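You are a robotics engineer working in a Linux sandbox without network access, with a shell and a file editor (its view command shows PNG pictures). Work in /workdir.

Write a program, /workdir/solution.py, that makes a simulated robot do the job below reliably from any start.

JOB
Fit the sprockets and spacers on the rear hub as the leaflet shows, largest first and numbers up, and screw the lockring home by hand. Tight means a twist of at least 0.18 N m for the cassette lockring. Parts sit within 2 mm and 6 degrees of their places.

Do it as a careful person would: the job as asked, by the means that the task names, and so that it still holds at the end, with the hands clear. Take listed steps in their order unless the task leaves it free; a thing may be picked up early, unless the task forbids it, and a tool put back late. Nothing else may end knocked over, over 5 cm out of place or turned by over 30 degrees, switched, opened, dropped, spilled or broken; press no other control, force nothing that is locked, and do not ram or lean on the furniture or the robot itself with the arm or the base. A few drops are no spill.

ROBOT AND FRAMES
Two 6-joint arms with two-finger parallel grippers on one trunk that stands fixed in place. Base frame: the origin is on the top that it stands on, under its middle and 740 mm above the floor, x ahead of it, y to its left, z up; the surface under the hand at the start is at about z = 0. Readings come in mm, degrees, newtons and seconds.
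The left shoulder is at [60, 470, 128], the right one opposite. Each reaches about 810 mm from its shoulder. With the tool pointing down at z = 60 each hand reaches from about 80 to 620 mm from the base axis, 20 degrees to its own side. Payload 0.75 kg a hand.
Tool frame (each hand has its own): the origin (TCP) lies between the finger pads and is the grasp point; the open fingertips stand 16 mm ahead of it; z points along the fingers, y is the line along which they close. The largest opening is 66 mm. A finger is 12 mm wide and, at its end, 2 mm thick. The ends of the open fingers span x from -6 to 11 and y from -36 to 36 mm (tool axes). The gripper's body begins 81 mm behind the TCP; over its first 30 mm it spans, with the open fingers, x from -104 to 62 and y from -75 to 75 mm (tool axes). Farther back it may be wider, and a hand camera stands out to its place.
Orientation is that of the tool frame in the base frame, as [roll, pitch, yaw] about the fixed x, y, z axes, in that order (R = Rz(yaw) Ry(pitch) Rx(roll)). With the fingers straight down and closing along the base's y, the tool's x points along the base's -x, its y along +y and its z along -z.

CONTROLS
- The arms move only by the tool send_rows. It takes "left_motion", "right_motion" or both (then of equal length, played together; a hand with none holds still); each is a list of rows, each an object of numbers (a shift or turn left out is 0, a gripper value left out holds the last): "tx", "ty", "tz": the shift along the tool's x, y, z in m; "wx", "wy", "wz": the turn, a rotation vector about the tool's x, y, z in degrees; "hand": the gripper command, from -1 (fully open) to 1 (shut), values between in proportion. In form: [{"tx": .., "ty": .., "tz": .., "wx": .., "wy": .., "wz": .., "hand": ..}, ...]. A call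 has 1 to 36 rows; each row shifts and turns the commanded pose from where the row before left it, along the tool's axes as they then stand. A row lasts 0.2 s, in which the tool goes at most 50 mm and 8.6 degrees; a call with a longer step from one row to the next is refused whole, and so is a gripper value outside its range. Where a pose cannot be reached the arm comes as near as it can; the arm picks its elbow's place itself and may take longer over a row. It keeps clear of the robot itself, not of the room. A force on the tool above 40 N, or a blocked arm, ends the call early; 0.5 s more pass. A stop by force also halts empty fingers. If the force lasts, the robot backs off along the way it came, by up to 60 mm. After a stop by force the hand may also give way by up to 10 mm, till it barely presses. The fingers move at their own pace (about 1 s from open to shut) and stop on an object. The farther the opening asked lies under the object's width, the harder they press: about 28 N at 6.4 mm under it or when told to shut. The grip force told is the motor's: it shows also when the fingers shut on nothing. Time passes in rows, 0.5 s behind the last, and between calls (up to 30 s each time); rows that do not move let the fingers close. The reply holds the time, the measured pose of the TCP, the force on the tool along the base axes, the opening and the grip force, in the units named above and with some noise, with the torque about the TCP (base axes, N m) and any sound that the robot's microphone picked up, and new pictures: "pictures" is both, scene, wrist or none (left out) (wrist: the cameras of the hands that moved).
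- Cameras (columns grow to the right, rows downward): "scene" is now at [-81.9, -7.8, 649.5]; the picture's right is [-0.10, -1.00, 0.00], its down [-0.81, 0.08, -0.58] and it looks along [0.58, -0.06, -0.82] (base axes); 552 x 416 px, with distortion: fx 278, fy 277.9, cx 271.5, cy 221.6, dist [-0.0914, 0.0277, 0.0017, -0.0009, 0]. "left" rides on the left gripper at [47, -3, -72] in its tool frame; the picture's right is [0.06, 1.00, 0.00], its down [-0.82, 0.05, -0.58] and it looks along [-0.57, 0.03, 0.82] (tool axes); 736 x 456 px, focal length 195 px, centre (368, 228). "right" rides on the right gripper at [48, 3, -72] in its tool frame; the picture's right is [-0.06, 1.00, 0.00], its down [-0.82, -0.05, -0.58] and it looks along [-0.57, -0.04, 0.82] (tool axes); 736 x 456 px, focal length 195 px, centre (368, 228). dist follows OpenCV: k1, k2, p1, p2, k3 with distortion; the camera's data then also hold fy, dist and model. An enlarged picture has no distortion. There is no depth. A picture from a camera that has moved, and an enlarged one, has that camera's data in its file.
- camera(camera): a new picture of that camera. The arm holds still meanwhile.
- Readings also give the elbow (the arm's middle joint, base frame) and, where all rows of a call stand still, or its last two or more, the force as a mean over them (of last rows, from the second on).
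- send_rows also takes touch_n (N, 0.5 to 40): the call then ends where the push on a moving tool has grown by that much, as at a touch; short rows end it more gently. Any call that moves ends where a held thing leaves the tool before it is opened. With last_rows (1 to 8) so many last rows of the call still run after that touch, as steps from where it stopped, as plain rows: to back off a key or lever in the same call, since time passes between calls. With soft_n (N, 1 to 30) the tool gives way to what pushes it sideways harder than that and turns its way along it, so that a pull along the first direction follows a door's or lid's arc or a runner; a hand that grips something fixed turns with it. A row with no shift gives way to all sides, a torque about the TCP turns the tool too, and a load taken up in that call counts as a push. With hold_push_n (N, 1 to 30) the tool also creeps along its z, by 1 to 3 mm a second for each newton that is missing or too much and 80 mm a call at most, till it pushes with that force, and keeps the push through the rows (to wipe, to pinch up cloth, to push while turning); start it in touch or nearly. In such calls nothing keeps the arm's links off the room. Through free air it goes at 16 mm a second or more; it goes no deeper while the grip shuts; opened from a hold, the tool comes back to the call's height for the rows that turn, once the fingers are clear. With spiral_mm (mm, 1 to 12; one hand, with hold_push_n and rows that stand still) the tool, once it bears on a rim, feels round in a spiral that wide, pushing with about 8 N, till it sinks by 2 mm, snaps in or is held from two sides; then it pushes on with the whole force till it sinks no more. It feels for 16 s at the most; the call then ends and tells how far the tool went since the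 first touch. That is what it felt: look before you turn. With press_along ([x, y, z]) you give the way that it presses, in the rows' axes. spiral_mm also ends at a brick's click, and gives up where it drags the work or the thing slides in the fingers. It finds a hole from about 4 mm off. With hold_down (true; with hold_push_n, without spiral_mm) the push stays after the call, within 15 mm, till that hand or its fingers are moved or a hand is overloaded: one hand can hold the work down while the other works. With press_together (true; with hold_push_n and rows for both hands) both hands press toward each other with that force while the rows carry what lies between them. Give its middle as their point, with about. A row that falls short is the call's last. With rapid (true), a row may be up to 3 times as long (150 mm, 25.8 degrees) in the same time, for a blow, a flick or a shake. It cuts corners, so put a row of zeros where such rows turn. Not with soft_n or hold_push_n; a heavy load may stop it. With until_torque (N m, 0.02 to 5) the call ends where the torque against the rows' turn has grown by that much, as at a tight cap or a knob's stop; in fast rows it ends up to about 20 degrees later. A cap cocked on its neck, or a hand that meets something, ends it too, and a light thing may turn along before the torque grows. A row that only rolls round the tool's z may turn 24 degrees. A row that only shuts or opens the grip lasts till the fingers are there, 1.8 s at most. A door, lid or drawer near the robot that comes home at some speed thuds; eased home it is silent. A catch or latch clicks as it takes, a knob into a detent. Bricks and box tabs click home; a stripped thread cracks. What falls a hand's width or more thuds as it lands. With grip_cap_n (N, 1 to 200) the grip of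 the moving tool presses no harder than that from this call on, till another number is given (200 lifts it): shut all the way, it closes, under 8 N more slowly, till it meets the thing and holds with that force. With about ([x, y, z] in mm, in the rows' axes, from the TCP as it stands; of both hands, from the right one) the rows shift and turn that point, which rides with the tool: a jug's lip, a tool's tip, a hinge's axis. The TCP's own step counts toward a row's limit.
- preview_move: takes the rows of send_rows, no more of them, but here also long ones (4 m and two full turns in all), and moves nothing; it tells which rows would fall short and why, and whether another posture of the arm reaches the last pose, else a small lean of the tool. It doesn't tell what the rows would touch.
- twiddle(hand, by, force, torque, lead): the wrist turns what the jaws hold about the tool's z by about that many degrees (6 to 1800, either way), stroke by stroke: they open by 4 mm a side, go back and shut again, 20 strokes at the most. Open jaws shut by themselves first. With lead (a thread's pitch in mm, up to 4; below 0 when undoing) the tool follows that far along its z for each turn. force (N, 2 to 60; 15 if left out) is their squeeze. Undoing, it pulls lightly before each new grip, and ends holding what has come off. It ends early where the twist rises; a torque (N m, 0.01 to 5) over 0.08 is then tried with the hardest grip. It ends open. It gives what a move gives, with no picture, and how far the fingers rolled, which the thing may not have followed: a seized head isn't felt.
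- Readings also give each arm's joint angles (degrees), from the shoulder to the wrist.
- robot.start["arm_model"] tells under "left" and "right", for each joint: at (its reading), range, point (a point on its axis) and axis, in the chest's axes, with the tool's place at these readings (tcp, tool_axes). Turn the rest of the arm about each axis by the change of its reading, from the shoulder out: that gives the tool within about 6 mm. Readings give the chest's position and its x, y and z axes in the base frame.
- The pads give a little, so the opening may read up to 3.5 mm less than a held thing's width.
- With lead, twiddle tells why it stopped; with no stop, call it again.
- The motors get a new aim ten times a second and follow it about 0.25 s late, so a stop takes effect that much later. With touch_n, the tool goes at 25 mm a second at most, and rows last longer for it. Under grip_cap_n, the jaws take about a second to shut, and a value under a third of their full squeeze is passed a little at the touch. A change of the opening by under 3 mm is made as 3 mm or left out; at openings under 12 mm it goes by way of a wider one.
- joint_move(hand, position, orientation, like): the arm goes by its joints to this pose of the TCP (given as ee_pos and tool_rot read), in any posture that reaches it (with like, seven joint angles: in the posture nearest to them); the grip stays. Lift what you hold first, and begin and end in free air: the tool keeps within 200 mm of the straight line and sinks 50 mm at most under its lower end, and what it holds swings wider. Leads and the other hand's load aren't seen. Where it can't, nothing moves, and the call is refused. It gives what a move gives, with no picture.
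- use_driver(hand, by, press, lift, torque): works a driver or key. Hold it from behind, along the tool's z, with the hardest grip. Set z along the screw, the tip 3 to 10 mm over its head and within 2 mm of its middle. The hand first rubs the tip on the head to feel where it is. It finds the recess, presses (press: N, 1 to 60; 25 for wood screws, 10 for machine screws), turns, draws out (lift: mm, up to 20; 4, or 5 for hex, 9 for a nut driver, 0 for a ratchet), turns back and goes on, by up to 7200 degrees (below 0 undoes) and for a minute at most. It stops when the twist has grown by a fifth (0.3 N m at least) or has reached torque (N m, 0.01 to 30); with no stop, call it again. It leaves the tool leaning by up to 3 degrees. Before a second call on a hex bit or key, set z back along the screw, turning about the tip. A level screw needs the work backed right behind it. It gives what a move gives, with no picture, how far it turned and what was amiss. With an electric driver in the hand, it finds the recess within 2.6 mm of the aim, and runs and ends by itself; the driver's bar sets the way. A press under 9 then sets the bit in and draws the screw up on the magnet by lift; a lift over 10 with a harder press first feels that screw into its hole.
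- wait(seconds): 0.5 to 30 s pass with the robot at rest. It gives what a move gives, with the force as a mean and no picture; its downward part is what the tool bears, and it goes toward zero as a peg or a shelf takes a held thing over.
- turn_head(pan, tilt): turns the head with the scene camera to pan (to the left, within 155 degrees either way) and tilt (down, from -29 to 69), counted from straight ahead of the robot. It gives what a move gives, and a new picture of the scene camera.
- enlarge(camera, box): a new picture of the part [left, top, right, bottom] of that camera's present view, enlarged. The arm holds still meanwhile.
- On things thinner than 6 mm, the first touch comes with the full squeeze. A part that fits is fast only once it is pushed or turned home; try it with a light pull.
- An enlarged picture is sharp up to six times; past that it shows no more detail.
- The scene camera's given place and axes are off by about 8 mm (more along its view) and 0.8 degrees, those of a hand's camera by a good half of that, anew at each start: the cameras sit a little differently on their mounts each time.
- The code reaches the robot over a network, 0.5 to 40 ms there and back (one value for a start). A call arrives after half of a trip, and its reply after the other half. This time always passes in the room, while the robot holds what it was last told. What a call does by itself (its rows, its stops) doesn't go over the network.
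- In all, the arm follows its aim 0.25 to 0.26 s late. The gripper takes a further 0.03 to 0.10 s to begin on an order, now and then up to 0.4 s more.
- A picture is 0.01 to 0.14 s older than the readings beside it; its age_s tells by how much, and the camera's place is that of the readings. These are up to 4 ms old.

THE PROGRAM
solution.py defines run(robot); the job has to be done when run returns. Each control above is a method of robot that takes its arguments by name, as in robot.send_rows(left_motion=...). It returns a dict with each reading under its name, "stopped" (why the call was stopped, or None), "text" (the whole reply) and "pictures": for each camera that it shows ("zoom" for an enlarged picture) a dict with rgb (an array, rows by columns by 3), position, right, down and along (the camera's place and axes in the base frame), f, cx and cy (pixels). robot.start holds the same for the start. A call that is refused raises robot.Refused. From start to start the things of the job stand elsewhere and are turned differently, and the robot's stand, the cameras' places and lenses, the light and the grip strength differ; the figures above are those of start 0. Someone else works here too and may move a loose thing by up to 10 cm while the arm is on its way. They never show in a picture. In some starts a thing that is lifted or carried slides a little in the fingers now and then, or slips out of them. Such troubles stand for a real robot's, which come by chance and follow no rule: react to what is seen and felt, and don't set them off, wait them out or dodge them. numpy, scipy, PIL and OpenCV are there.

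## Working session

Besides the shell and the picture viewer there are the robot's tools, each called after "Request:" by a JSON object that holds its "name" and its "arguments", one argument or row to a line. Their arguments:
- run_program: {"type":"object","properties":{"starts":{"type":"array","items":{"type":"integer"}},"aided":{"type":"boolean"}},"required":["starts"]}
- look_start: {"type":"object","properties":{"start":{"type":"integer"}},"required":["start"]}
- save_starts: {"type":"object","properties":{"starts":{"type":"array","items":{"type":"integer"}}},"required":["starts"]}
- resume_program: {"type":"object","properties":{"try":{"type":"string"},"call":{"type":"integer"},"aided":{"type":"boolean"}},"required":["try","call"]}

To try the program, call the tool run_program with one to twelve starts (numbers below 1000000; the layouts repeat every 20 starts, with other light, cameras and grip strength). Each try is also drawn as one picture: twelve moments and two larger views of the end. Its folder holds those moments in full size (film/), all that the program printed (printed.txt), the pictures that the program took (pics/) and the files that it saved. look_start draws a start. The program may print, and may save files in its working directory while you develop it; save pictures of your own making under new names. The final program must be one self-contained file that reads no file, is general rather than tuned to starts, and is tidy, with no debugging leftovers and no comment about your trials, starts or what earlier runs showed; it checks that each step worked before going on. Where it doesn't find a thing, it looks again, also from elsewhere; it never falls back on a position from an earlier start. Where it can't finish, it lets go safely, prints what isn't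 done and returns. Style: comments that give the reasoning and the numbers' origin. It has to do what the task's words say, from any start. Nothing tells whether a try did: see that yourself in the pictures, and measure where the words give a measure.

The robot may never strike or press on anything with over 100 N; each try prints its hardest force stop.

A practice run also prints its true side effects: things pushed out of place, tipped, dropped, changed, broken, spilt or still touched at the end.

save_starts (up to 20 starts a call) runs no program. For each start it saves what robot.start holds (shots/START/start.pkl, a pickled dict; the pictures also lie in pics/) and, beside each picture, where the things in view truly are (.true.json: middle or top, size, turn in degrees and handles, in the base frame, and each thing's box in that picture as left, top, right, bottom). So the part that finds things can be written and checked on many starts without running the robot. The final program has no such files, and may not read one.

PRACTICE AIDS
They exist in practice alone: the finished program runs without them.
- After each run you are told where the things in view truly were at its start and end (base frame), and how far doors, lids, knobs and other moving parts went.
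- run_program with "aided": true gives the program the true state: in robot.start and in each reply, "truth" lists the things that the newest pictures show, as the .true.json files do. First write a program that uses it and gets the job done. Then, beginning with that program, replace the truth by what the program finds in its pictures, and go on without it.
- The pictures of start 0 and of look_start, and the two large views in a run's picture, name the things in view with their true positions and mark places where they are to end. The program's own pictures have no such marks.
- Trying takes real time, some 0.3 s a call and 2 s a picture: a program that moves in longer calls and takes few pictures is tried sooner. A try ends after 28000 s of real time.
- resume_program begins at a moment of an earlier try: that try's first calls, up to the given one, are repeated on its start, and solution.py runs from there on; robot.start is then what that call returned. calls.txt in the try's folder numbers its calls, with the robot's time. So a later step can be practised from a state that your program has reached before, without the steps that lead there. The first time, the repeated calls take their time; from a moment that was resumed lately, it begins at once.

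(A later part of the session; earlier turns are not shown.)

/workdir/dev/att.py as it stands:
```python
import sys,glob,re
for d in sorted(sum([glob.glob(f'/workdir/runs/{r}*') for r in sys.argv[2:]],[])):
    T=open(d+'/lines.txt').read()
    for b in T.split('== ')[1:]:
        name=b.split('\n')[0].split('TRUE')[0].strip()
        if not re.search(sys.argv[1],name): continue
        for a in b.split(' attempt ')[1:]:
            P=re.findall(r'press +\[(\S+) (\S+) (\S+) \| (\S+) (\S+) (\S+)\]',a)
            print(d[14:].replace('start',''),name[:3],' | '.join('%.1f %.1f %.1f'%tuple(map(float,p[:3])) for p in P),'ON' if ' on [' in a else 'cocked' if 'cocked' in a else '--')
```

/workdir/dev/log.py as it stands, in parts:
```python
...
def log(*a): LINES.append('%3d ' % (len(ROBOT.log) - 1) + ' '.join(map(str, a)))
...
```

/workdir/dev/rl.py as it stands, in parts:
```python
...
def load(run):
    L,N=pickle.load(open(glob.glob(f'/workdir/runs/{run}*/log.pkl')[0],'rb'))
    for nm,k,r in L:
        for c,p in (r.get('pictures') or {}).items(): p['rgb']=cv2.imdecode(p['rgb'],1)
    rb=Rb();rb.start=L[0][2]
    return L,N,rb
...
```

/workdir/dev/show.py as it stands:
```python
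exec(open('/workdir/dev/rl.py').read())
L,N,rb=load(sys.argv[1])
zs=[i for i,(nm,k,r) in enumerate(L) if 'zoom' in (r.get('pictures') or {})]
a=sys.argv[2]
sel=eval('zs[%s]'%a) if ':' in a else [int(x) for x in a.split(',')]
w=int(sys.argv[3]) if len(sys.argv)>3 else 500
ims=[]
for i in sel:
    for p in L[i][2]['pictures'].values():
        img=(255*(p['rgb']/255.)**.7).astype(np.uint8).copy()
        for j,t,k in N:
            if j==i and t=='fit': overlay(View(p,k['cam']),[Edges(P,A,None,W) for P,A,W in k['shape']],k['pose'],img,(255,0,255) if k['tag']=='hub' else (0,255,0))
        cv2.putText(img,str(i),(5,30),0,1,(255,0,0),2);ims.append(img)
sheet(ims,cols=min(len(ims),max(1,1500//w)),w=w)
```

```bash
cd /workdir; python3 dev/att.py . 037; grep -h "grip:\|TROUBLE\|put back\|located\|FAILED\|anyhow" runs/037*/lines.txt | cut -c1-150
```

```text
037_20 spr -3.1 -0.5 -0.1 | -1.8 0.8 0.2 | -0.1 0.6 0.1 | 0.3 0.9 -0.1 | 1.5 1.0 -3.6 | 1.2 1.0 -4.7 ON
037_20 spr -3.7 -0.8 0.1 | -0.4 0.6 0.0 | -0.1 0.5 -0.0 | 1.4 1.0 -4.2 | 1.4 0.7 -4.4 ON
037_20 spr -3.6 -0.5 0.0 | -1.2 0.0 0.0 | -0.4 0.2 0.1 | -0.3 0.4 0.1 | 1.2 0.3 -3.4 | 0.9 0.5 -3.2 ON
037_20 spr -2.7 0.8 0.1 | -0.7 0.1 0.1 | 0.6 0.7 -3.0 | 0.4 0.8 -3.9 ON
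037_20 spr -2.9 0.0 0.2 | -1.3 0.4 -0.2 | -0.6 0.5 0.1 | 1.1 0.5 -5.2 | 0.8 0.6 -3.8 ON
037_20 spr -3.5 -0.2 -0.1 | -0.6 0.5 0.2 | 1.1 0.6 -2.4 | 1.1 0.8 -3.5 | 0.1 0.6 -2.7 ON
037_20 13- -1.4 0.5 0.2 | -0.3 0.9 0.3 | -0.1 0.9 0.1 | 0.4 0.7 0.1 | 0.7 1.1 0.1 | 3.8 1.2 0.2 | 5.9 1.9 -0.1 | 5.6 1.8 0.2 --
037_20 13- -2.0 1.1 0.5 | -1.7 1.2 0.4 | -0.6 1.1 0.2 | -0.7 1.1 0.3 | 4.3 -0.3 0.0 | 5.3 -0.3 -0.1 | 5.9 -0.0 0.3 --
037_20 13- -2.8 0.2 -0.2 | 0.8 0.2 0.0 | 0.7 0.1 -4.0 | 0.1 0.2 -6.4 ON
037_20 13- -2.6 0.5 0.3 | 0.3 0.7 -2.8 | 0.1 0.5 -9.1 ON
037_20 13- -3.7 0.6 -0.1 | 0.6 0.5 -3.7 | -0.3 0.0 -6.3 ON
037_20 13- -1.0 0.4 0.1 | -0.7 0.4 -0.3 | 0.8 0.1 -3.1 | 0.3 0.4 -6.5 ON
037_20 13- -3.0 0.1 -0.5 | -0.8 0.1 -0.5 | -0.5 0.1 -0.7 | 0.8 0.3 -6.0 | -0.1 -0.2 -7.5 ON
037_20 13- -1.2 -0.1 -0.5 | 0.5 0.3 -4.6 | 0.3 0.4 -6.4 ON
037_23 spr -3.6 -0.2 1.0 | -0.1 0.5 -1.3 | -0.4 0.5 -2.0 | -0.2 0.5 -2.5 | -0.5 0.6 -4.0 ON
037_23 spr -3.6 -0.6 0.3 | -0.4 -0.5 0.4 | -0.4 -0.3 0.4 | -0.3 -0.3 0.5 | 1.0 -0.2 -2.6 | 0.3 -0.8 -4.0 ON
037_23 spr -2.7 -0.6 0.6 | -2.5 -0.7 0.6 | -0.6 -0.5 0.5 | 1.0 0.1 -1.2 | 0.9 0.1 -3.3 | 0.3 -0.1 -3.9 ON
037_23 spr -3.5 -0.6 1.0 | -0.5 -0.2 0.7 | -0.5 -0.2 0.6 | -0.6 -0.2 0.6 | 0.5 -0.1 -0.7 | 0.5 0.1 -1.5 | 0.8 -0.5 -3.8 ON
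037_23 spr -2.3 -0.7 0.8 | -0.5 -0.6 0.6 | -0.0 -0.2 0.7 | 1.2 0.0 -0.8 | 1.2 -0.1 -4.5 | 1.0 -0.5 -4.0 ON
037_23 spr -3.2 -0.3 0.5 | -0.3 -0.3 0.4 | -0.1 -0.4 0.6 | -0.3 -0.0 0.5 | 1.2 0.3 -3.4 | 1.0 -0.0 -4.1 ON
037_23 13- -2.3 0.2 -0.2 | 0.4 0.3 -6.5 | 0.4 0.5 -7.5 ON
037_23 13- -1.7 -0.1 -0.3 | 0.3 0.2 -4.4 | 0.3 0.0 -7.4 ON
037_23 13- -1.4 -0.3 -0.3 | 0.3 0.1 -3.4 | 0.5 0.1 -3.3 ON
037_23 13- -3.3 0.1 -0.4 | 0.8 -0.1 -4.1 | 0.2 0.0 -7.2 ON
037_23 13- -1.4 0.0 -0.4 | 0.3 0.1 -4.7 | 0.1 -0.4 -7.1 ON
037_23 13- -2.3 1.4 0.7 | -0.5 1.6 0.1 | -0.4 1.5 0.1 | -0.3 1.4 0.0 | 0.2 1.5 -0.5 | 0.9 1.4 -1.0 | 1.0 1.2 -1.1 | 1.1 1.8 -2.6 --
037_23 13- -2.2 0.5 0.1 | 0.6 0.4 -0.8 | 0.6 0.3 -2.4 | 0.7 0.2 -3.1 | 0.5 0.3 -5.2 ON
037_23 col -2.8 -0.1 0.6 | -0.7 -0.6 -0.2 | -0.3 -0.3 0.0 | 0.6 0.7 -0.2 | 0.6 0.5 -0.4 | 1.2 0.9 -0.0 | 0.2 -0.5 -1.2 | 0.4 -0.0 -8.8 ON
037_23 col -3.3 -0.8 -0.1 | 0.5 0.0 -1.9 | 1.3 0.1 -3.0 | 0.8 0.1 -2.3 ON
037_23 col -1.5 -0.2 0.1 | 0.6 0.2 -3.7 | 0.7 -0.1 -6.0 ON
037_23 col -1.9 -0.4 0.0 | 0.5 -0.2 -3.5 | 0.7 -0.2 -6.2 ON
037_23 col -1.1 -0.2 0.3 | 0.7 -0.1 -4.6 | 0.6 -0.1 -4.8 ON
037_23 col -2.8 -0.0 0.5 | 0.8 0.0 -1.2 | 0.8 -0.0 -1.8 | 0.9 0.0 -2.4 | 0.9 0.0 -2.9 | 0.8 -0.2 -4.9 ON
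037_26 spr -3.7 -0.4 -0.2 | -1.4 -0.0 -0.4 | 0.4 0.3 -3.3 | -0.1 0.0 -5.5 ON
037_26 spr -2.5 -0.7 -0.1 | -1.3 -1.0 -0.3 | -0.9 -0.4 -0.3 | -0.2 0.4 -0.8 | 1.3 0.1 -2.3 | 1.3 0.4 -2.6 | 0.7 -0.0 -5.5 ON
037_26 spr -3.4 -0.5 -0.5 | -0.4 -0.1 -1.0 | -0.3 -0.0 -0.9 | -0.1 1.0 -0.7 | 0.0 1.3 -0.3 | 0.3 1.3 -0.7 | 0.3 2.2 -0.7 | 0.6 0.1 -0.0 --
037_26 spr -3.6 0.5 -0.4 | -2.6 1.3 -0.2 | -0.4 0.6 -0.5 | 0.8 0.4 -5.8 | 0.1 0.1 -5.4 ON
037_26 spr -2.1 -0.6 0.5 | -1.1 -0.1 -0.3 | -1.1 -0.2 -0.2 | 0.4 0.4 -4.6 | 0.3 0.4 -5.0 ON
037_26 spr -3.2 0.2 -0.1 | -1.3 0.5 -0.4 | 0.3 1.0 -5.0 | 0.2 0.9 -5.3 ON
037_26 spr -1.5 -0.2 -0.4 | -1.0 -0.2 -0.5 | -0.7 -0.1 -0.6 | 0.7 0.3 -6.1 | 0.7 0.3 -5.1 ON
037_26 13- -2.5 0.7 0.8 | -0.8 0.8 1.1 | 0.0 0.5 -3.2 | -0.3 0.1 -4.3 ON
037_26 13- -2.6 0.5 1.0 | -1.1 0.2 0.4 | 0.7 0.3 -1.0 | 1.1 1.1 -1.2 | 1.2 1.2 -1.5 | 1.0 1.1 -1.7 | 0.9 0.3 -2.6 ON
037_26 13- -2.2 0.4 1.1 | -0.9 0.5 0.7 | 0.4 0.6 -4.1 | 0.4 0.3 -5.6 ON
037_26 13- -2.2 0.2 0.7 | -1.2 0.3 0.9 | 0.3 0.3 -1.4 | 0.4 0.2 -1.9 | 0.6 0.5 -2.0 | 0.8 0.8 -2.4 | 0.4 0.0 -3.6 ON
037_26 13- -1.9 0.4 1.2 | -0.1 0.0 -3.0 | -0.7 -0.3 -9.1 ON
037_26 13- -2.3 0.1 0.7 | -1.9 0.3 0.7 | -0.8 1.0 0.6 | 0.7 0.1 -4.8 | 0.3 -0.4 -7.4 ON
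 37  located  [44.78 174.92 48.79 | -0.2 -0.2 0.1] sh 0.85
 46    grip: depth 1.3 tilt 2.7 27.5
126   put back [-3.13 0.62 0.06 | -0.5 -2.0 -0.3]
131  located  [41.89 175.90 48.11 | 0.0 0.1 5.5] sh 0.21
131  anyhow   [44.07 171.67 50.78 | 9.2 -1.0 1.0] sh 0.84 TRUE (44 171 56 y1 t9)
136  located  [55.13 -110.33 48.14 | 0.1 -0.2 -0.0] sh 0.96
142    grip: depth -0.4 tilt 0.5 53.8
 37  located  [45.21 174.24 49.15 | -0.0 -0.3 0.0] sh 0.79
 42    grip: depth 1.4 tilt 3.8 27.6
127   put back [0.91 -0.60 -1.93 | -0.2 -1.9 -0.0]
132  located  [45.12 175.36 49.24 | 0.0 -0.3 0.1] sh 0.81
137  located  [55.35 -109.97 47.86 | -0.1 0.0 0.0] sh 0.96
142    grip: depth 0.0 tilt 0.1 53.6
230   put back [2.20 -0.66 -3.21 | 0.2 -2.1 -0.3]
235  located  [56.56 -109.68 48.16 | -0.1 0.1 0.0] sh 0.97
239  located  [-64.77 -209.43 48.37 | -0.0 0.0 -0.0] sh 0.78
245    grip: depth -0.1 tilt 0.7 45.6
328   put back [2.54 0.28 -2.24 | 0.4 -2.3 0.0]
333  located  [-63.38 -208.12 48.64 | 0.0 0.1 0.3] sh 0.81
 37  located  [45.18 174.92 48.64 | 0.0 -0.0 -0.0] sh 0.81
 46    grip: depth 1.3 tilt 1.8 27.4
139   put back [0.80 -0.94 -3.00 | 0.2 -1.9 -0.4]
144  located  [46.09 175.64 48.42 | -0.0 -0.1 -0.5] sh 0.83
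149  located  [55.23 -109.32 48.75 | -0.1 0.1 -0.0] sh 0.98
155    grip: depth 1.0 tilt 0.1 53.8
```

```bash
cd /workdir; grep -h "held" runs/037_start20/lines.txt | tail -14 | cut -c1-150; grep -h "held" runs/037_start26/lines.txt | tail -8 | cut -c1-150; python3 dev/show.py 037_start20 -4: 700
```

```text
203  held     [29.37 0.71 156.00 | -1.3 1.5 0.2] sh 0.88 moved [-0.21  0.06  0.09 -0.18  0.14 -0.01] 53.8
206  held     [27.10 -0.98 178.33 | -0.0 0.5 0.0] sh 0.85 moved [-0.08  0.03  0.01 -0.07 -0.15 -0.04] 53.8
209  held     [27.62 -0.53 164.84 | 2.8 -6.6 0.1] sh 0.89 moved [-0.18 -0.03 -0.05 -0.09  0.16  0.06] 53.8
214  held     [29.78 1.73 146.26 | -0.9 1.6 -0.1] sh 0.68 moved [-0.14  0.21 -0.24 -0.93  1.87 -0.03] 53.8
216  held     [29.93 1.64 153.94 | -1.2 1.8 -0.4] sh 0.89 moved [-0.07  0.   -0.35 -0.09  0.04 -0.06] 53.8
219  held     [29.81 0.85 176.89 | -0.1 0.8 -0.6] sh 0.84 moved [-0.04 -0.09  0.17  0.08 -0.06 -0.03] 53.8
222  held     [26.47 2.44 166.16 | 2.7 -6.6 0.0] sh 0.91 moved [-0.15 -0.06  0.08 -0.12  0.06  0.02] 53.8
228  held     [29.80 0.98 145.50 | -0.2 0.4 0.2] sh 0.75 moved [-0.13 -0.11  0.05 -0.19  0.52  0.04] 53.8
230  held     [29.36 0.74 151.63 | -0.6 0.6 0.3] sh 0.91 moved [-0.12  0.12  0.02 -0.11  0.02  0.02] 53.8
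233  held     [27.73 -3.11 177.64 | 0.5 -0.7 -0.2] sh 0.85 moved [ 0.   -0.17 -0.24  0.01 -0.38 -0.02] 53.8
236  held     [27.60 -0.30 165.84 | 3.0 -6.8 0.1] sh 0.89 moved [-0.06 -0.04 -0.02 -0.02  0.09 -0.03] 53.8
240  held     [29.71 1.55 146.39 | -0.4 0.2 -0.2] sh 0.67 moved [-0.27  0.23 -0.22 -0.13  0.06 -0.07] 53.8
242  held     [29.60 2.42 155.15 | -0.7 0.4 -0.2] sh 0.88 moved [-0.28  0.26  0.12 -0.02 -0.02 -0.03] 53.8
247  held     [52.10 -110.88 68.03 | -2.7 5.1 0.1] sh 0.91 moved [-1.02 -0.24 -0.23 -5.73 12.45 -0.06] 53.8
218  held     [30.95 1.14 144.20 | -1.5 2.5 0.3] sh 0.71 moved [-0.12 -0.23  0.33 -1.2   2.47 -0.04] 53.8
220  held     [30.81 1.15 150.78 | -2.1 3.0 0.3] sh 0.83 moved [-0.27  0.11 -0.11 -0.02  0.08  0.02] 53.8
223  held     [31.13 0.31 177.28 | -1.8 2.9 0.5] sh 0.87 moved [-0.15  0.5  -0.39 -0.26  0.75  0.03] 53.8
226  held     [28.58 2.38 168.57 | 3.2 -6.5 0.0] sh 0.88 moved [-0.15  0.31 -0.23 -0.08  0.08 -0.01] 53.8
232  held     [30.63 0.97 145.96 | -1.7 3.4 0.4] sh 0.70 moved [-1.24 -0.53  0.33 -1.63  3.37  0.4 ] 53.8
234  held     [30.26 0.34 147.96 | -2.6 3.4 0.5] sh 0.74 moved [-0.09  0.15  0.13 -0.15 -0.07 -0.07] 53.8
236  held     [29.57 -1.08 155.30 | -1.3 2.0 0.2] sh 0.92 moved [-0.12 -0.09  0.15  0.21 -0.49 -0.04] 53.8
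241  held     [51.36 -110.70 73.97 | -6.5 15.7 1.2] sh 0.83 moved [-0.78 -0.54  2.13 -9.87 23.47  1.05] 53.8
```

View /tmp/a.png

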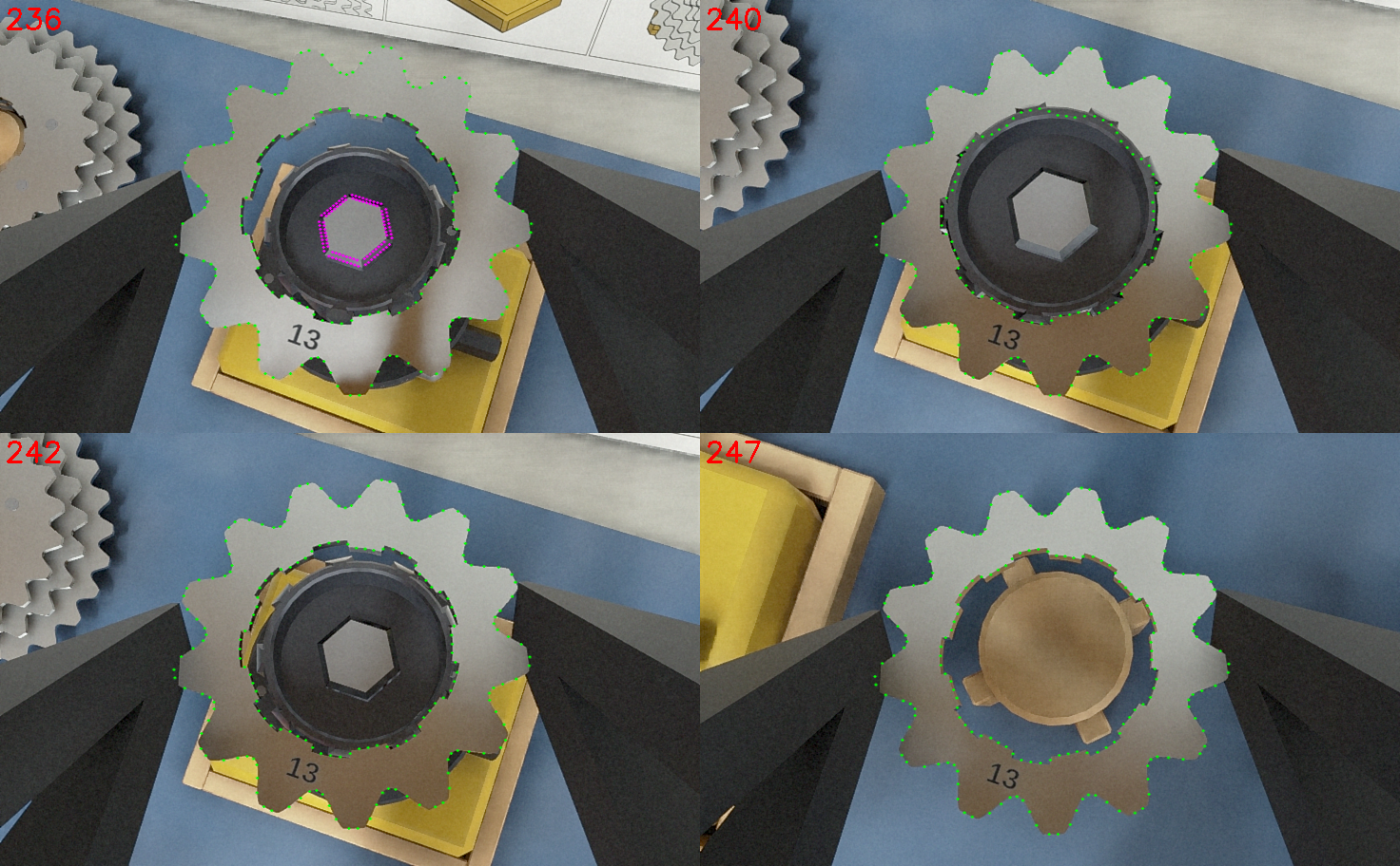

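```bash
cd /workdir && cat > dev/dump.py <<'E'
exec(open('/workdir/dev/rl.py').read())
run,a,b=sys.argv[1],int(sys.argv[2]),int(sys.argv[3])
L,N,rb=load(run); prev={}
B=[np.array(t['centre'])*[1,1,0] for nm,k,r in L[:1] for t in r.get('truth') or [] if 'board' in t['name']]; B=B[0] if B else 0
for i in range(a,min(b,len(L))):
    nm,k,r=L[i]
    if nm!='send_rows': print(i,nm); continue
    side=[x for x in k if 'motion' in x][0].split('_')[0]
    R=Rotation.from_euler('xyz',r[side+'_tool_rot'],degrees=True).as_matrix()
    rows=k[side+'_motion']; s=R@np.array([sum(x.get(c,0) for x in rows) for c in ('tx','ty','tz')])*1000
    p=np.array(r[side+'_ee_pos'])+16*R[:,2]-B
    print(i,side[0],len(rows),'cmd',s.round(1),'at',p.round(1),r[side+'_tool_rot'],r[side+'_opening'],r[side+'_force'],(r['stopped'] or '')[-60:], [l for l in r['text'].split('\n') if 'sound' in l or 'heard' in l] or '')
E
python3 dev/dump.py 037_start26 234 243; python3 dev/dump.py 037_start20 241 249
```

```text
234 enlarge
235 r 12 cmd [ 1.2 -4.5 -2.5] at [ 33.3   2.6 157.9] [-174.0, -55.6, 13.8] 53.8 [2.1, 8.5, -1.6]  
236 enlarge
237 r 12 cmd [-0.4 -4.   6.1] at [ 32.3   0.9 164. ] [-170.5, -57.6, 10.9] 53.8 [2.5, 11.5, -1.3]  
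238 r 4 cmd [ 0.1 -1.  19.1] at [ 33.3  -1.8 178.5] [-171.6, -57.5, 11.5] 53.8 [0.3, 1.9, -4.9]  
239 r 8 cmd [  27.4 -109.8    3.4] at [  55.8 -112.9  183.8] [-177.6, -36.9, 16.8] 53.8 [1.6, 5.4, -0.6]  
240 r 9 cmd [  -0.8    6.8 -127.3] at [  55.  -108.2   72.4] [-177.5, -37.4, 17.5] 53.8 [1.4, 0.8, 2.4]  
241 enlarge
241 r 12 cmd [-0.  -0.  19.6] at [ 38.6  -9.6 144.1] [177.0, -37.7, 25.9] 53.8 [-0.9, -0.3, -4.0]  
242 enlarge
243 r 12 cmd [ 0.3 -2.9  4. ] at [ 38.4  -8.7 152.3] [177.7, -39.3, 25.2] 53.8 [4.6, 9.3, 1.2]  
244 r 3 cmd [ 0.2  2.6 17.4] at [ 38.7  -8.  164. ] [177.5, -39.0, 25.2] 53.8 [0.3, -0.6, -4.3]  
245 r 7 cmd [  19.1 -113.6    3.1] at [  55.8 -120.6  172.8] [178.5, -33.1, 25.4] 53.8 [4.4, 6.3, 0.5]  
246 r 9 cmd [   3.6   -3.6 -125.2] at [  59.8 -124.6   59.3] [177.3, -33.3, 25.0] 53.8 [0.1, 0.6, 2.4]  
247 enlarge
```

```bash
cd /workdir && cat > /tmp/s.py <<'E'
import pickle,glob,numpy as np
for f in sorted(glob.glob('/workdir/runs/0[23]*/log.pkl')):
    try: L,N=pickle.load(open(f,'rb'))
    except Exception as e: continue
    for i,(nm,k,r) in enumerate(L):
        if 'left the tool' in (r.get('stopped') or ''):
            side=[x for x in k if 'motion' in x][0].split('_')[0]
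            prev=[x for x in L[:i] if side+'_opening' in x[2]][-1][2]
            rows=k[side+'_motion']
            print(f[14:-8],i,side,prev[side+'_opening'],'->',r[side+'_opening'],r['stopped'][8:18],'of',len(rows),'from',prev[side+'_ee_pos'],'to',r[side+'_ee_pos'],[(t['name'][:8],t['centre'],t['tilt']) for t in r.get('truth') or [] if (t['tilt']>3 or t['centre'][2]<34) and 'board' not in t['name'] and 'leaf' not in t['name'] and 'tin' not in t['name']])
E
python3 /tmp/s.py; grep -h "moved" runs/03[3-7]*/lines.txt /dev/null | wc -l; for d in runs/03[357]*; do awk -v d=$d '/ grip: /{n=0} /moved/{n++; if(n<=2){split($0,a,"moved \\["); split(a[2],b," "); if(b[1]^2+b[2]^2+b[3]^2>3.5 && seen) print d,$0}} / grip: /{seen=1} /==|--/{seen=0}' $d/lines.txt; done | cut -c6-170
```

```text
028_start7 128 right 61.8 -> 0.0 in row 3 ( of 3 from [278.7, 34.2, 153.8] to [284.3, 31.5, 160.1] [('seventee', [195.0, -36.0, 36.0], 8)]
032_start0 372 left 27.7 -> 0.0 in row 6 ( of 12 from [372.5, 40.9, 179.8] to [373.4, 40.1, 192.7] [('sprocket', [355.0, 26.0, 154.0], 32)]
033_start20 346 left 49.8 -> 0.0 in row 1 ( of 7 from [368.8, 9.1, 177.4] to [368.5, 9.5, 179.7] []
033_start23 101 left 27.2 -> 0.0 in row 12  of 12 from [280.9, 41.9, 173.0] to [277.4, 39.3, 187.5] [('sprocket', [269.0, 21.0, 158.0], 7)]
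033_start26 95 right 63.1 -> 0.0 in row 4 ( of 7 from [415.8, -136.4, 54.3] to [413.9, -136.0, 71.1] [('seventee', [381.0, -152.0, 47.0], 26)]
033_start30 90 right 64.0 -> 0.0 in row 6 ( of 7 from [309.9, -184.5, 53.0] to [308.0, -187.5, 76.3] [('seventee', [252.0, -233.0, 31.0], 0)]
033_start35 187 left 40.3 -> 0.0 in row 10  of 16 from [251.0, 247.2, 188.5] to [330.1, 89.9, 183.2] [('spacer r', [322.0, 115.0, 32.0], 0)]
034_start26 270 right 63.3 -> 0.0 in row 4 ( of 4 from [415.0, -136.6, 54.1] to [416.7, -136.2, 64.4] [('seventee', [376.0, -155.0, 46.0], 26)]
034_start31 205 right 63.6 -> 0.0 in row 3 ( of 4 from [300.4, -121.5, 62.2] to [302.5, -120.7, 74.5] [('seventee', [316.0, -170.0, 46.0], 25)]
035_start35 46 left 27.6 -> 0.0 in row 8 ( of 11 from [387.1, 225.1, 194.9] to [383.4, 64.7, 211.0] [('sprocket', [127.0, 248.0, 6.0], 0)]
543
033_start23  57  held     [44.59 175.71 49.93 | -3.4 -0.3 1.0] sh 0.74 moved [-0.06 -0.51  1.93 -3.38 -0.28 -0.09] 27.6
033_start23  71  held     [44.57 176.31 50.07 | -3.4 -0.3 1.3] sh 0.72 moved [ 0.12  0.61  2.07 -3.36 -0.26  0.63] 27.6
033_start26  43  held     [42.46 176.44 171.98 | 1.8 2.7 -4.3] sh 0.77 moved [-0.56  0.13 -2.86  1.37  2.27 -0.29] 26.6
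035_start26  64  held     [30.04 -1.17 153.49 | 11.0 1.3 -0.1] sh 0.81 moved [-0.56  0.76 -2.69  3.55  2.23 -0.34] 26.6
035_start26 183  held     [24.19 -0.99 159.00 | 2.7 -5.7 0.3] sh 0.73 moved [-2.6  -0.75 -0.71  0.24  0.7   0.22] 61.8
035_start30 249  held     [56.34 -112.00 181.81 | -0.3 0.1 -0.1] sh 0.67 moved [ 2.39  1.41 -0.43 -0.39  0.14  0.07] 53.5
035_start35  45  held     [43.55 175.80 169.05 | 0.8 -0.7 1.2] sh 0.81 moved [ 0.02  0.31 -3.21  1.02 -1.19  0.4 ] 27.6
```

```bash
cd /workdir && for d in runs/03[3457]*; do awk -v d=$d '/moved/{split($0,a,"moved \\["); split(a[2],b," "); if(b[1]^2+b[2]^2+b[3]^2>3.2) {l=$0; p=prev}} {if(l!="" && $0!=l){ if($0 !~ /grip:/) print d,l," <-",substr(p,1,14); l=""} prev=$0}' $d/lines.txt; done | cut -c6-170; grep -A6 "^18[0-7]\|^17[5-9]" runs/033_start35/lines.txt | cut -c1-140 | head -24
```

```text
033_start21 272  held     [-80.98 1.33 154.89 | 1.1 0.4 2.3] sh 0.84 moved [ 0.43 -2.    0.71  0.45 -0.35  2.11] 37.7  <- 262  located  
033_start26  43  held     [42.46 176.44 171.98 | 1.8 2.7 -4.3] sh 0.77 moved [-0.56  0.13 -2.86  1.37  2.27 -0.29] 26.6  <-  40    grip: l
033_start26  51  held     [30.13 -0.29 149.88 | -3.6 -4.4 -0.8] sh 0.79 moved [ 0.34  0.03  3.1  -3.57 -4.33 -0.45] 26.6  <-  50   press  [
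033_start27 279  held     [-81.93 1.65 155.52 | 0.9 0.4 -0.9] sh 0.71 moved [ 0.92 -1.75  0.48 -0.18 -0.18  0.  ] 37.8  <- 268  located  
033_start31  96  held     [63.52 -211.13 48.95 | -1.5 -3.2 -6.3] sh 0.16 moved [ 3.06  3.22  0.95 -1.49 -3.22 -6.4 ] 0.0  <-  86  located  
034_start26  32  held     [53.05 -219.01 54.25 | 6.0 -8.7 -8.1] sh 0.83 moved [-7.15 -3.58 -4.05  5.23 -8.31 -8.03] 56.0  <-  29  held     
034_start26  47  held     [58.73 -216.16 49.11 | 0.1 0.2 3.6] sh 0.87 moved [-1.26 -0.99  1.11  0.09  0.18  3.26] 64.8  <-  40  located  
034_start26  69  held     [59.18 -216.87 50.09 | 0.0 2.9 7.4] sh 0.85 moved [ 1.43 -0.98  2.09  0.23  2.86 -0.36] 65.4  <-  61  located  
034_start26  91  held     [59.23 -216.82 49.10 | -0.1 0.3 3.8] sh 0.88 moved [-0.88 -1.65  1.1  -0.06  0.3   3.36] 65.0  <-  83  located  
034_start26 111  held     [58.72 -216.15 49.36 | -0.1 -0.2 3.3] sh 0.86 moved [-0.77 -1.5   1.36 -0.1  -0.16  2.86] 64.8  <- 104  located  
034_start26 134  held     [58.48 -216.20 49.52 | 0.1 0.8 2.5] sh 0.89 moved [-0.51 -1.39  1.52  0.08  0.81  1.  ] 65.0  <- 125  located  
034_start26 158  held     [58.26 -215.88 49.14 | 0.1 0.2 1.5] sh 0.85 moved [-1.7  -0.78  1.14  0.09  0.2   1.26] 64.6  <- 148  located  
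034_start26 179  held     [58.61 -216.72 49.59 | 0.5 1.3 6.4] sh 0.88 moved [-0.39 -0.96  1.59  0.51  1.28  3.77] 65.2  <- 169  located  
034_start26 199  held     [58.43 -216.04 49.55 | -0.8 1.0 -0.6] sh 0.85 moved [-1.59 -0.68  1.55 -0.77  0.96 -1.76] 65.2  <- 190  located  
034_start26 224  held     [58.66 -216.53 49.46 | 0.4 0.3 -1.2] sh 0.88 moved [-1.88 -0.46  1.46  0.36  0.26 -0.  ] 65.0  <- 213  located  
034_start26 244  held     [58.76 -216.86 49.58 | 0.5 0.7 6.3] sh 0.89 moved [-1.22 -1.74  1.58  0.55  0.68  5.52] 65.2  <- 235  located  
034_start26 269  held     [58.23 -216.17 49.34 | 0.4 0.4 -0.2] sh 0.85 moved [-2.39 -0.26  1.34  0.38  0.39  0.15] 63.3  <- 258  located  
034_start30  48  held     [58.12 -215.48 49.53 | 0.3 -0.3 2.4] sh 0.87 moved [-0.44 -1.27  1.53  0.33 -0.29  1.2 ] 65.0  <-  40  located  
034_start30  68  held     [58.05 -215.72 49.52 | 0.2 -0.7 1.4] sh 0.87 moved [-1.56 -1.22  1.52  0.18 -0.69  0.49] 64.4  <-  60  located  
034_start30  88  held     [58.36 -215.64 49.20 | -0.0 -0.5 1.6] sh 0.88 moved [-1.24 -1.21  1.2  -0.03 -0.51  1.63] 65.0  <-  80  located  
034_start30 110  held     [58.27 -215.79 49.41 | 0.1 -0.1 1.0] sh 0.84 moved [-0.93 -1.59  1.41  0.12 -0.11  0.66] 64.7  <- 100  located  
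034_start31 139  held     [59.68 -216.13 58.02 | 3.2 -3.8 -5.8] sh 0.90 moved [-1.34 -0.95 -1.23  2.91 -4.11  0.23] 62.4  <- 136  held     
034_start32  52  held     [58.31 -216.18 50.53 | 0.2 3.3 3.0] sh 0.90 moved [-1.76 -0.66  2.53  0.17  3.33  2.77] 65.2  <-  41  located  
034_start32  77  held     [58.36 -215.45 49.10 | 0.4 -0.0 -6.9] sh 0.91 moved [-1.9   0.77  1.1   0.36 -0.03 -5.54] 64.8  <-  66  located  
034_start32  99  held     [58.28 -215.17 49.24 | 0.2 -0.7 -2.6] sh 0.86 moved [-1.63  0.23  1.24  0.18 -0.67 -1.81] 63.5  <-  88  located  
034_start32 119  held     [58.90 -216.51 49.25 | 0.4 -0.0 1.7] sh 0.88 moved [-0.8  -1.58  1.25  0.43 -0.05  1.4 ] 64.8  <- 113  located  
034_start32 142  held     [58.51 -216.57 49.25 | 0.5 0.2 4.4] sh 0.88 moved [-0.93 -1.27  1.25  0.53  0.23  2.48] 65.0  <- 133  located  
034_start32 162  held     [58.67 -216.51 50.85 | -0.5 4.3 2.7] sh 0.91 moved [-0.97 -1.67  2.85 -0.41  4.26  1.4 ] 65.0  <- 154  located  
034_start32 186  held     [58.44 -216.56 49.64 | 0.5 0.1 5.4] sh 0.90 moved [-0.71 -1.76  1.64  0.52  0.07  2.62] 64.8  <- 176  located  
034_start32 206  held     [58.67 -216.78 49.42 | 0.9 0.3 6.3] sh 0.87 moved [-0.43 -2.05  1.42  0.89  0.24  2.27] 65.0  <- 199  located  
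034_start32 228  held     [58.20 -216.40 50.47 | -0.1 2.5 0.1] sh 0.91 moved [-1.85  0.58  2.47 -0.22  2.49  3.41] 65.0  <- 219  located  
034_start32 250  held     [58.48 -216.75 49.54 | 0.7 0.8 5.1] sh 0.89 moved [-1.03 -1.84  1.54  0.7   0.74  3.45] 65.0  <- 242  located  
034_start32 270  held     [58.09 -216.24 50.01 | 0.2 2.1 0.6] sh 0.88 moved [-0.28 -1.66  2.01  0.21  2.13 -0.67] 65.0  <- 261  located  
034_start32 290  held     [58.98 -216.87 50.22 | 0.4 2.4 2.0] sh 0.94 moved [-0.83  0.07  2.22  0.35  2.41  4.51] 65.0  <- 283  located  
034_start32 311  held     [58.27 -216.88 49.64 | 0.8 0.7 5.5] sh 0.88 moved [-0.03 -2.22  1.64  0.84  0.66  2.52] 65.0  <- 304  located  
034_start32 333  held     [58.21 -216.40 49.27 | 0.4 -0.0 2.6] sh 0.86 moved [-1.6  -1.12  1.27  0.38 -0.05  1.46] 64.8  <- 325  located  
034_start32 355  held     [58.88 -216.72 49.22 | 0.4 -0.0 1.0] sh 0.86 moved [-0.74 -1.67  1.22  0.39 -0.04  0.84] 64.8  <- 347  located  
035_start26  64  held     [30.04 -1.17 153.49 | 11.0 1.3 -0.1] sh 0.81 moved [-0.56  0.76 -2.69  3.55  2.23 -0.34] 26.6  <-  62   attempt 
035_start26 183  held     [24.19 -0.99 159.00 | 2.7 -5.7 0.3] sh 0.73 moved [-2.6  -0.75 -0.71  0.24  0.7   0.22] 61.8  <- 181   attempt 
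035_start30 249  held     [56.34 -112.00 181.81 | -0.3 0.1 -0.1] sh 0.67 moved [ 2.39  1.41 -0.43 -0.39  0.14  0.07] 53.5  <- 246    grip: d
035_start35  45  held     [43.55 175.80 169.05 | 0.8 -0.7 1.2] sh 0.81 moved [ 0.02  0.31 -3.21  1.02 -1.19  0.4 ] 27.6  <-  42    grip: d
037_start23 215  held     [29.28 2.24 152.85 | -1.9 -2.9 -0.5] sh 0.86 moved [-1.34 -1.09  2.49 -2.11 -2.52 -0.71] 53.6  <- 214   press  [
037_start26 241  held     [51.36 -110.70 73.97 | -6.5 15.7 1.2] sh 0.83 moved [-0.78 -0.54  2.13 -9.87 23.47  1.05] 53.8  <- 236  held     
176 == spacer headings -8 -18 preferred -18
179  located  [-79.57 224.93 48.12 | -0.0 0.1 -0.0] sh 0.83
183  held     [-79.42 224.29 47.93 | -1.0 0.8 -0.1] sh 0.82 moved [ 0.14 -0.64 -0.07 -1.04  0.78 -0.05] 40.3
183    grip: lifted -0.1 tilt 1.3 depth -0.3 [ 0.34  0.68 -0.12]
186  held     [-80.71 224.69 177.96 | -0.7 -0.9 0.1] sh 0.77 moved [-0.1  -0.13  0.41  1.11 -1.45  0.01] 40.3
187 TROUBLE the left arm was stopped: stopped in row 10 (left hand): the held thing left the tool; the commanded pose is now the measured on
187 TROUBLE the left arm was stopped: stopped in row 10 (left hand): the held thing left the tool; the commanded pose is now the measured on
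```

```bash
cd /workdir && cat > /tmp/s.py <<'E'
exec(open('/workdir/dev/rl.py').read())
L,N,rb=load('035_start35')
ims=[r['pictures']['scene']['rgb'] for nm,k,r in L if 'scene' in (r.get('pictures') or {})]
print(len(ims),[ (i,nm) for i,(nm,k,r) in enumerate(L) if 'scene' in (r.get('pictures') or {})])
cv2.imwrite('/tmp/a.png',cv2.resize(np.hstack(ims[:2]),None,fx=1.5,fy=1.5,interpolation=cv2.INTER_CUBIC)[...,::-1])
E
python3 /tmp/s.py
```

```text
2 [(0, 'start'), (163, 'turn_head')]
```

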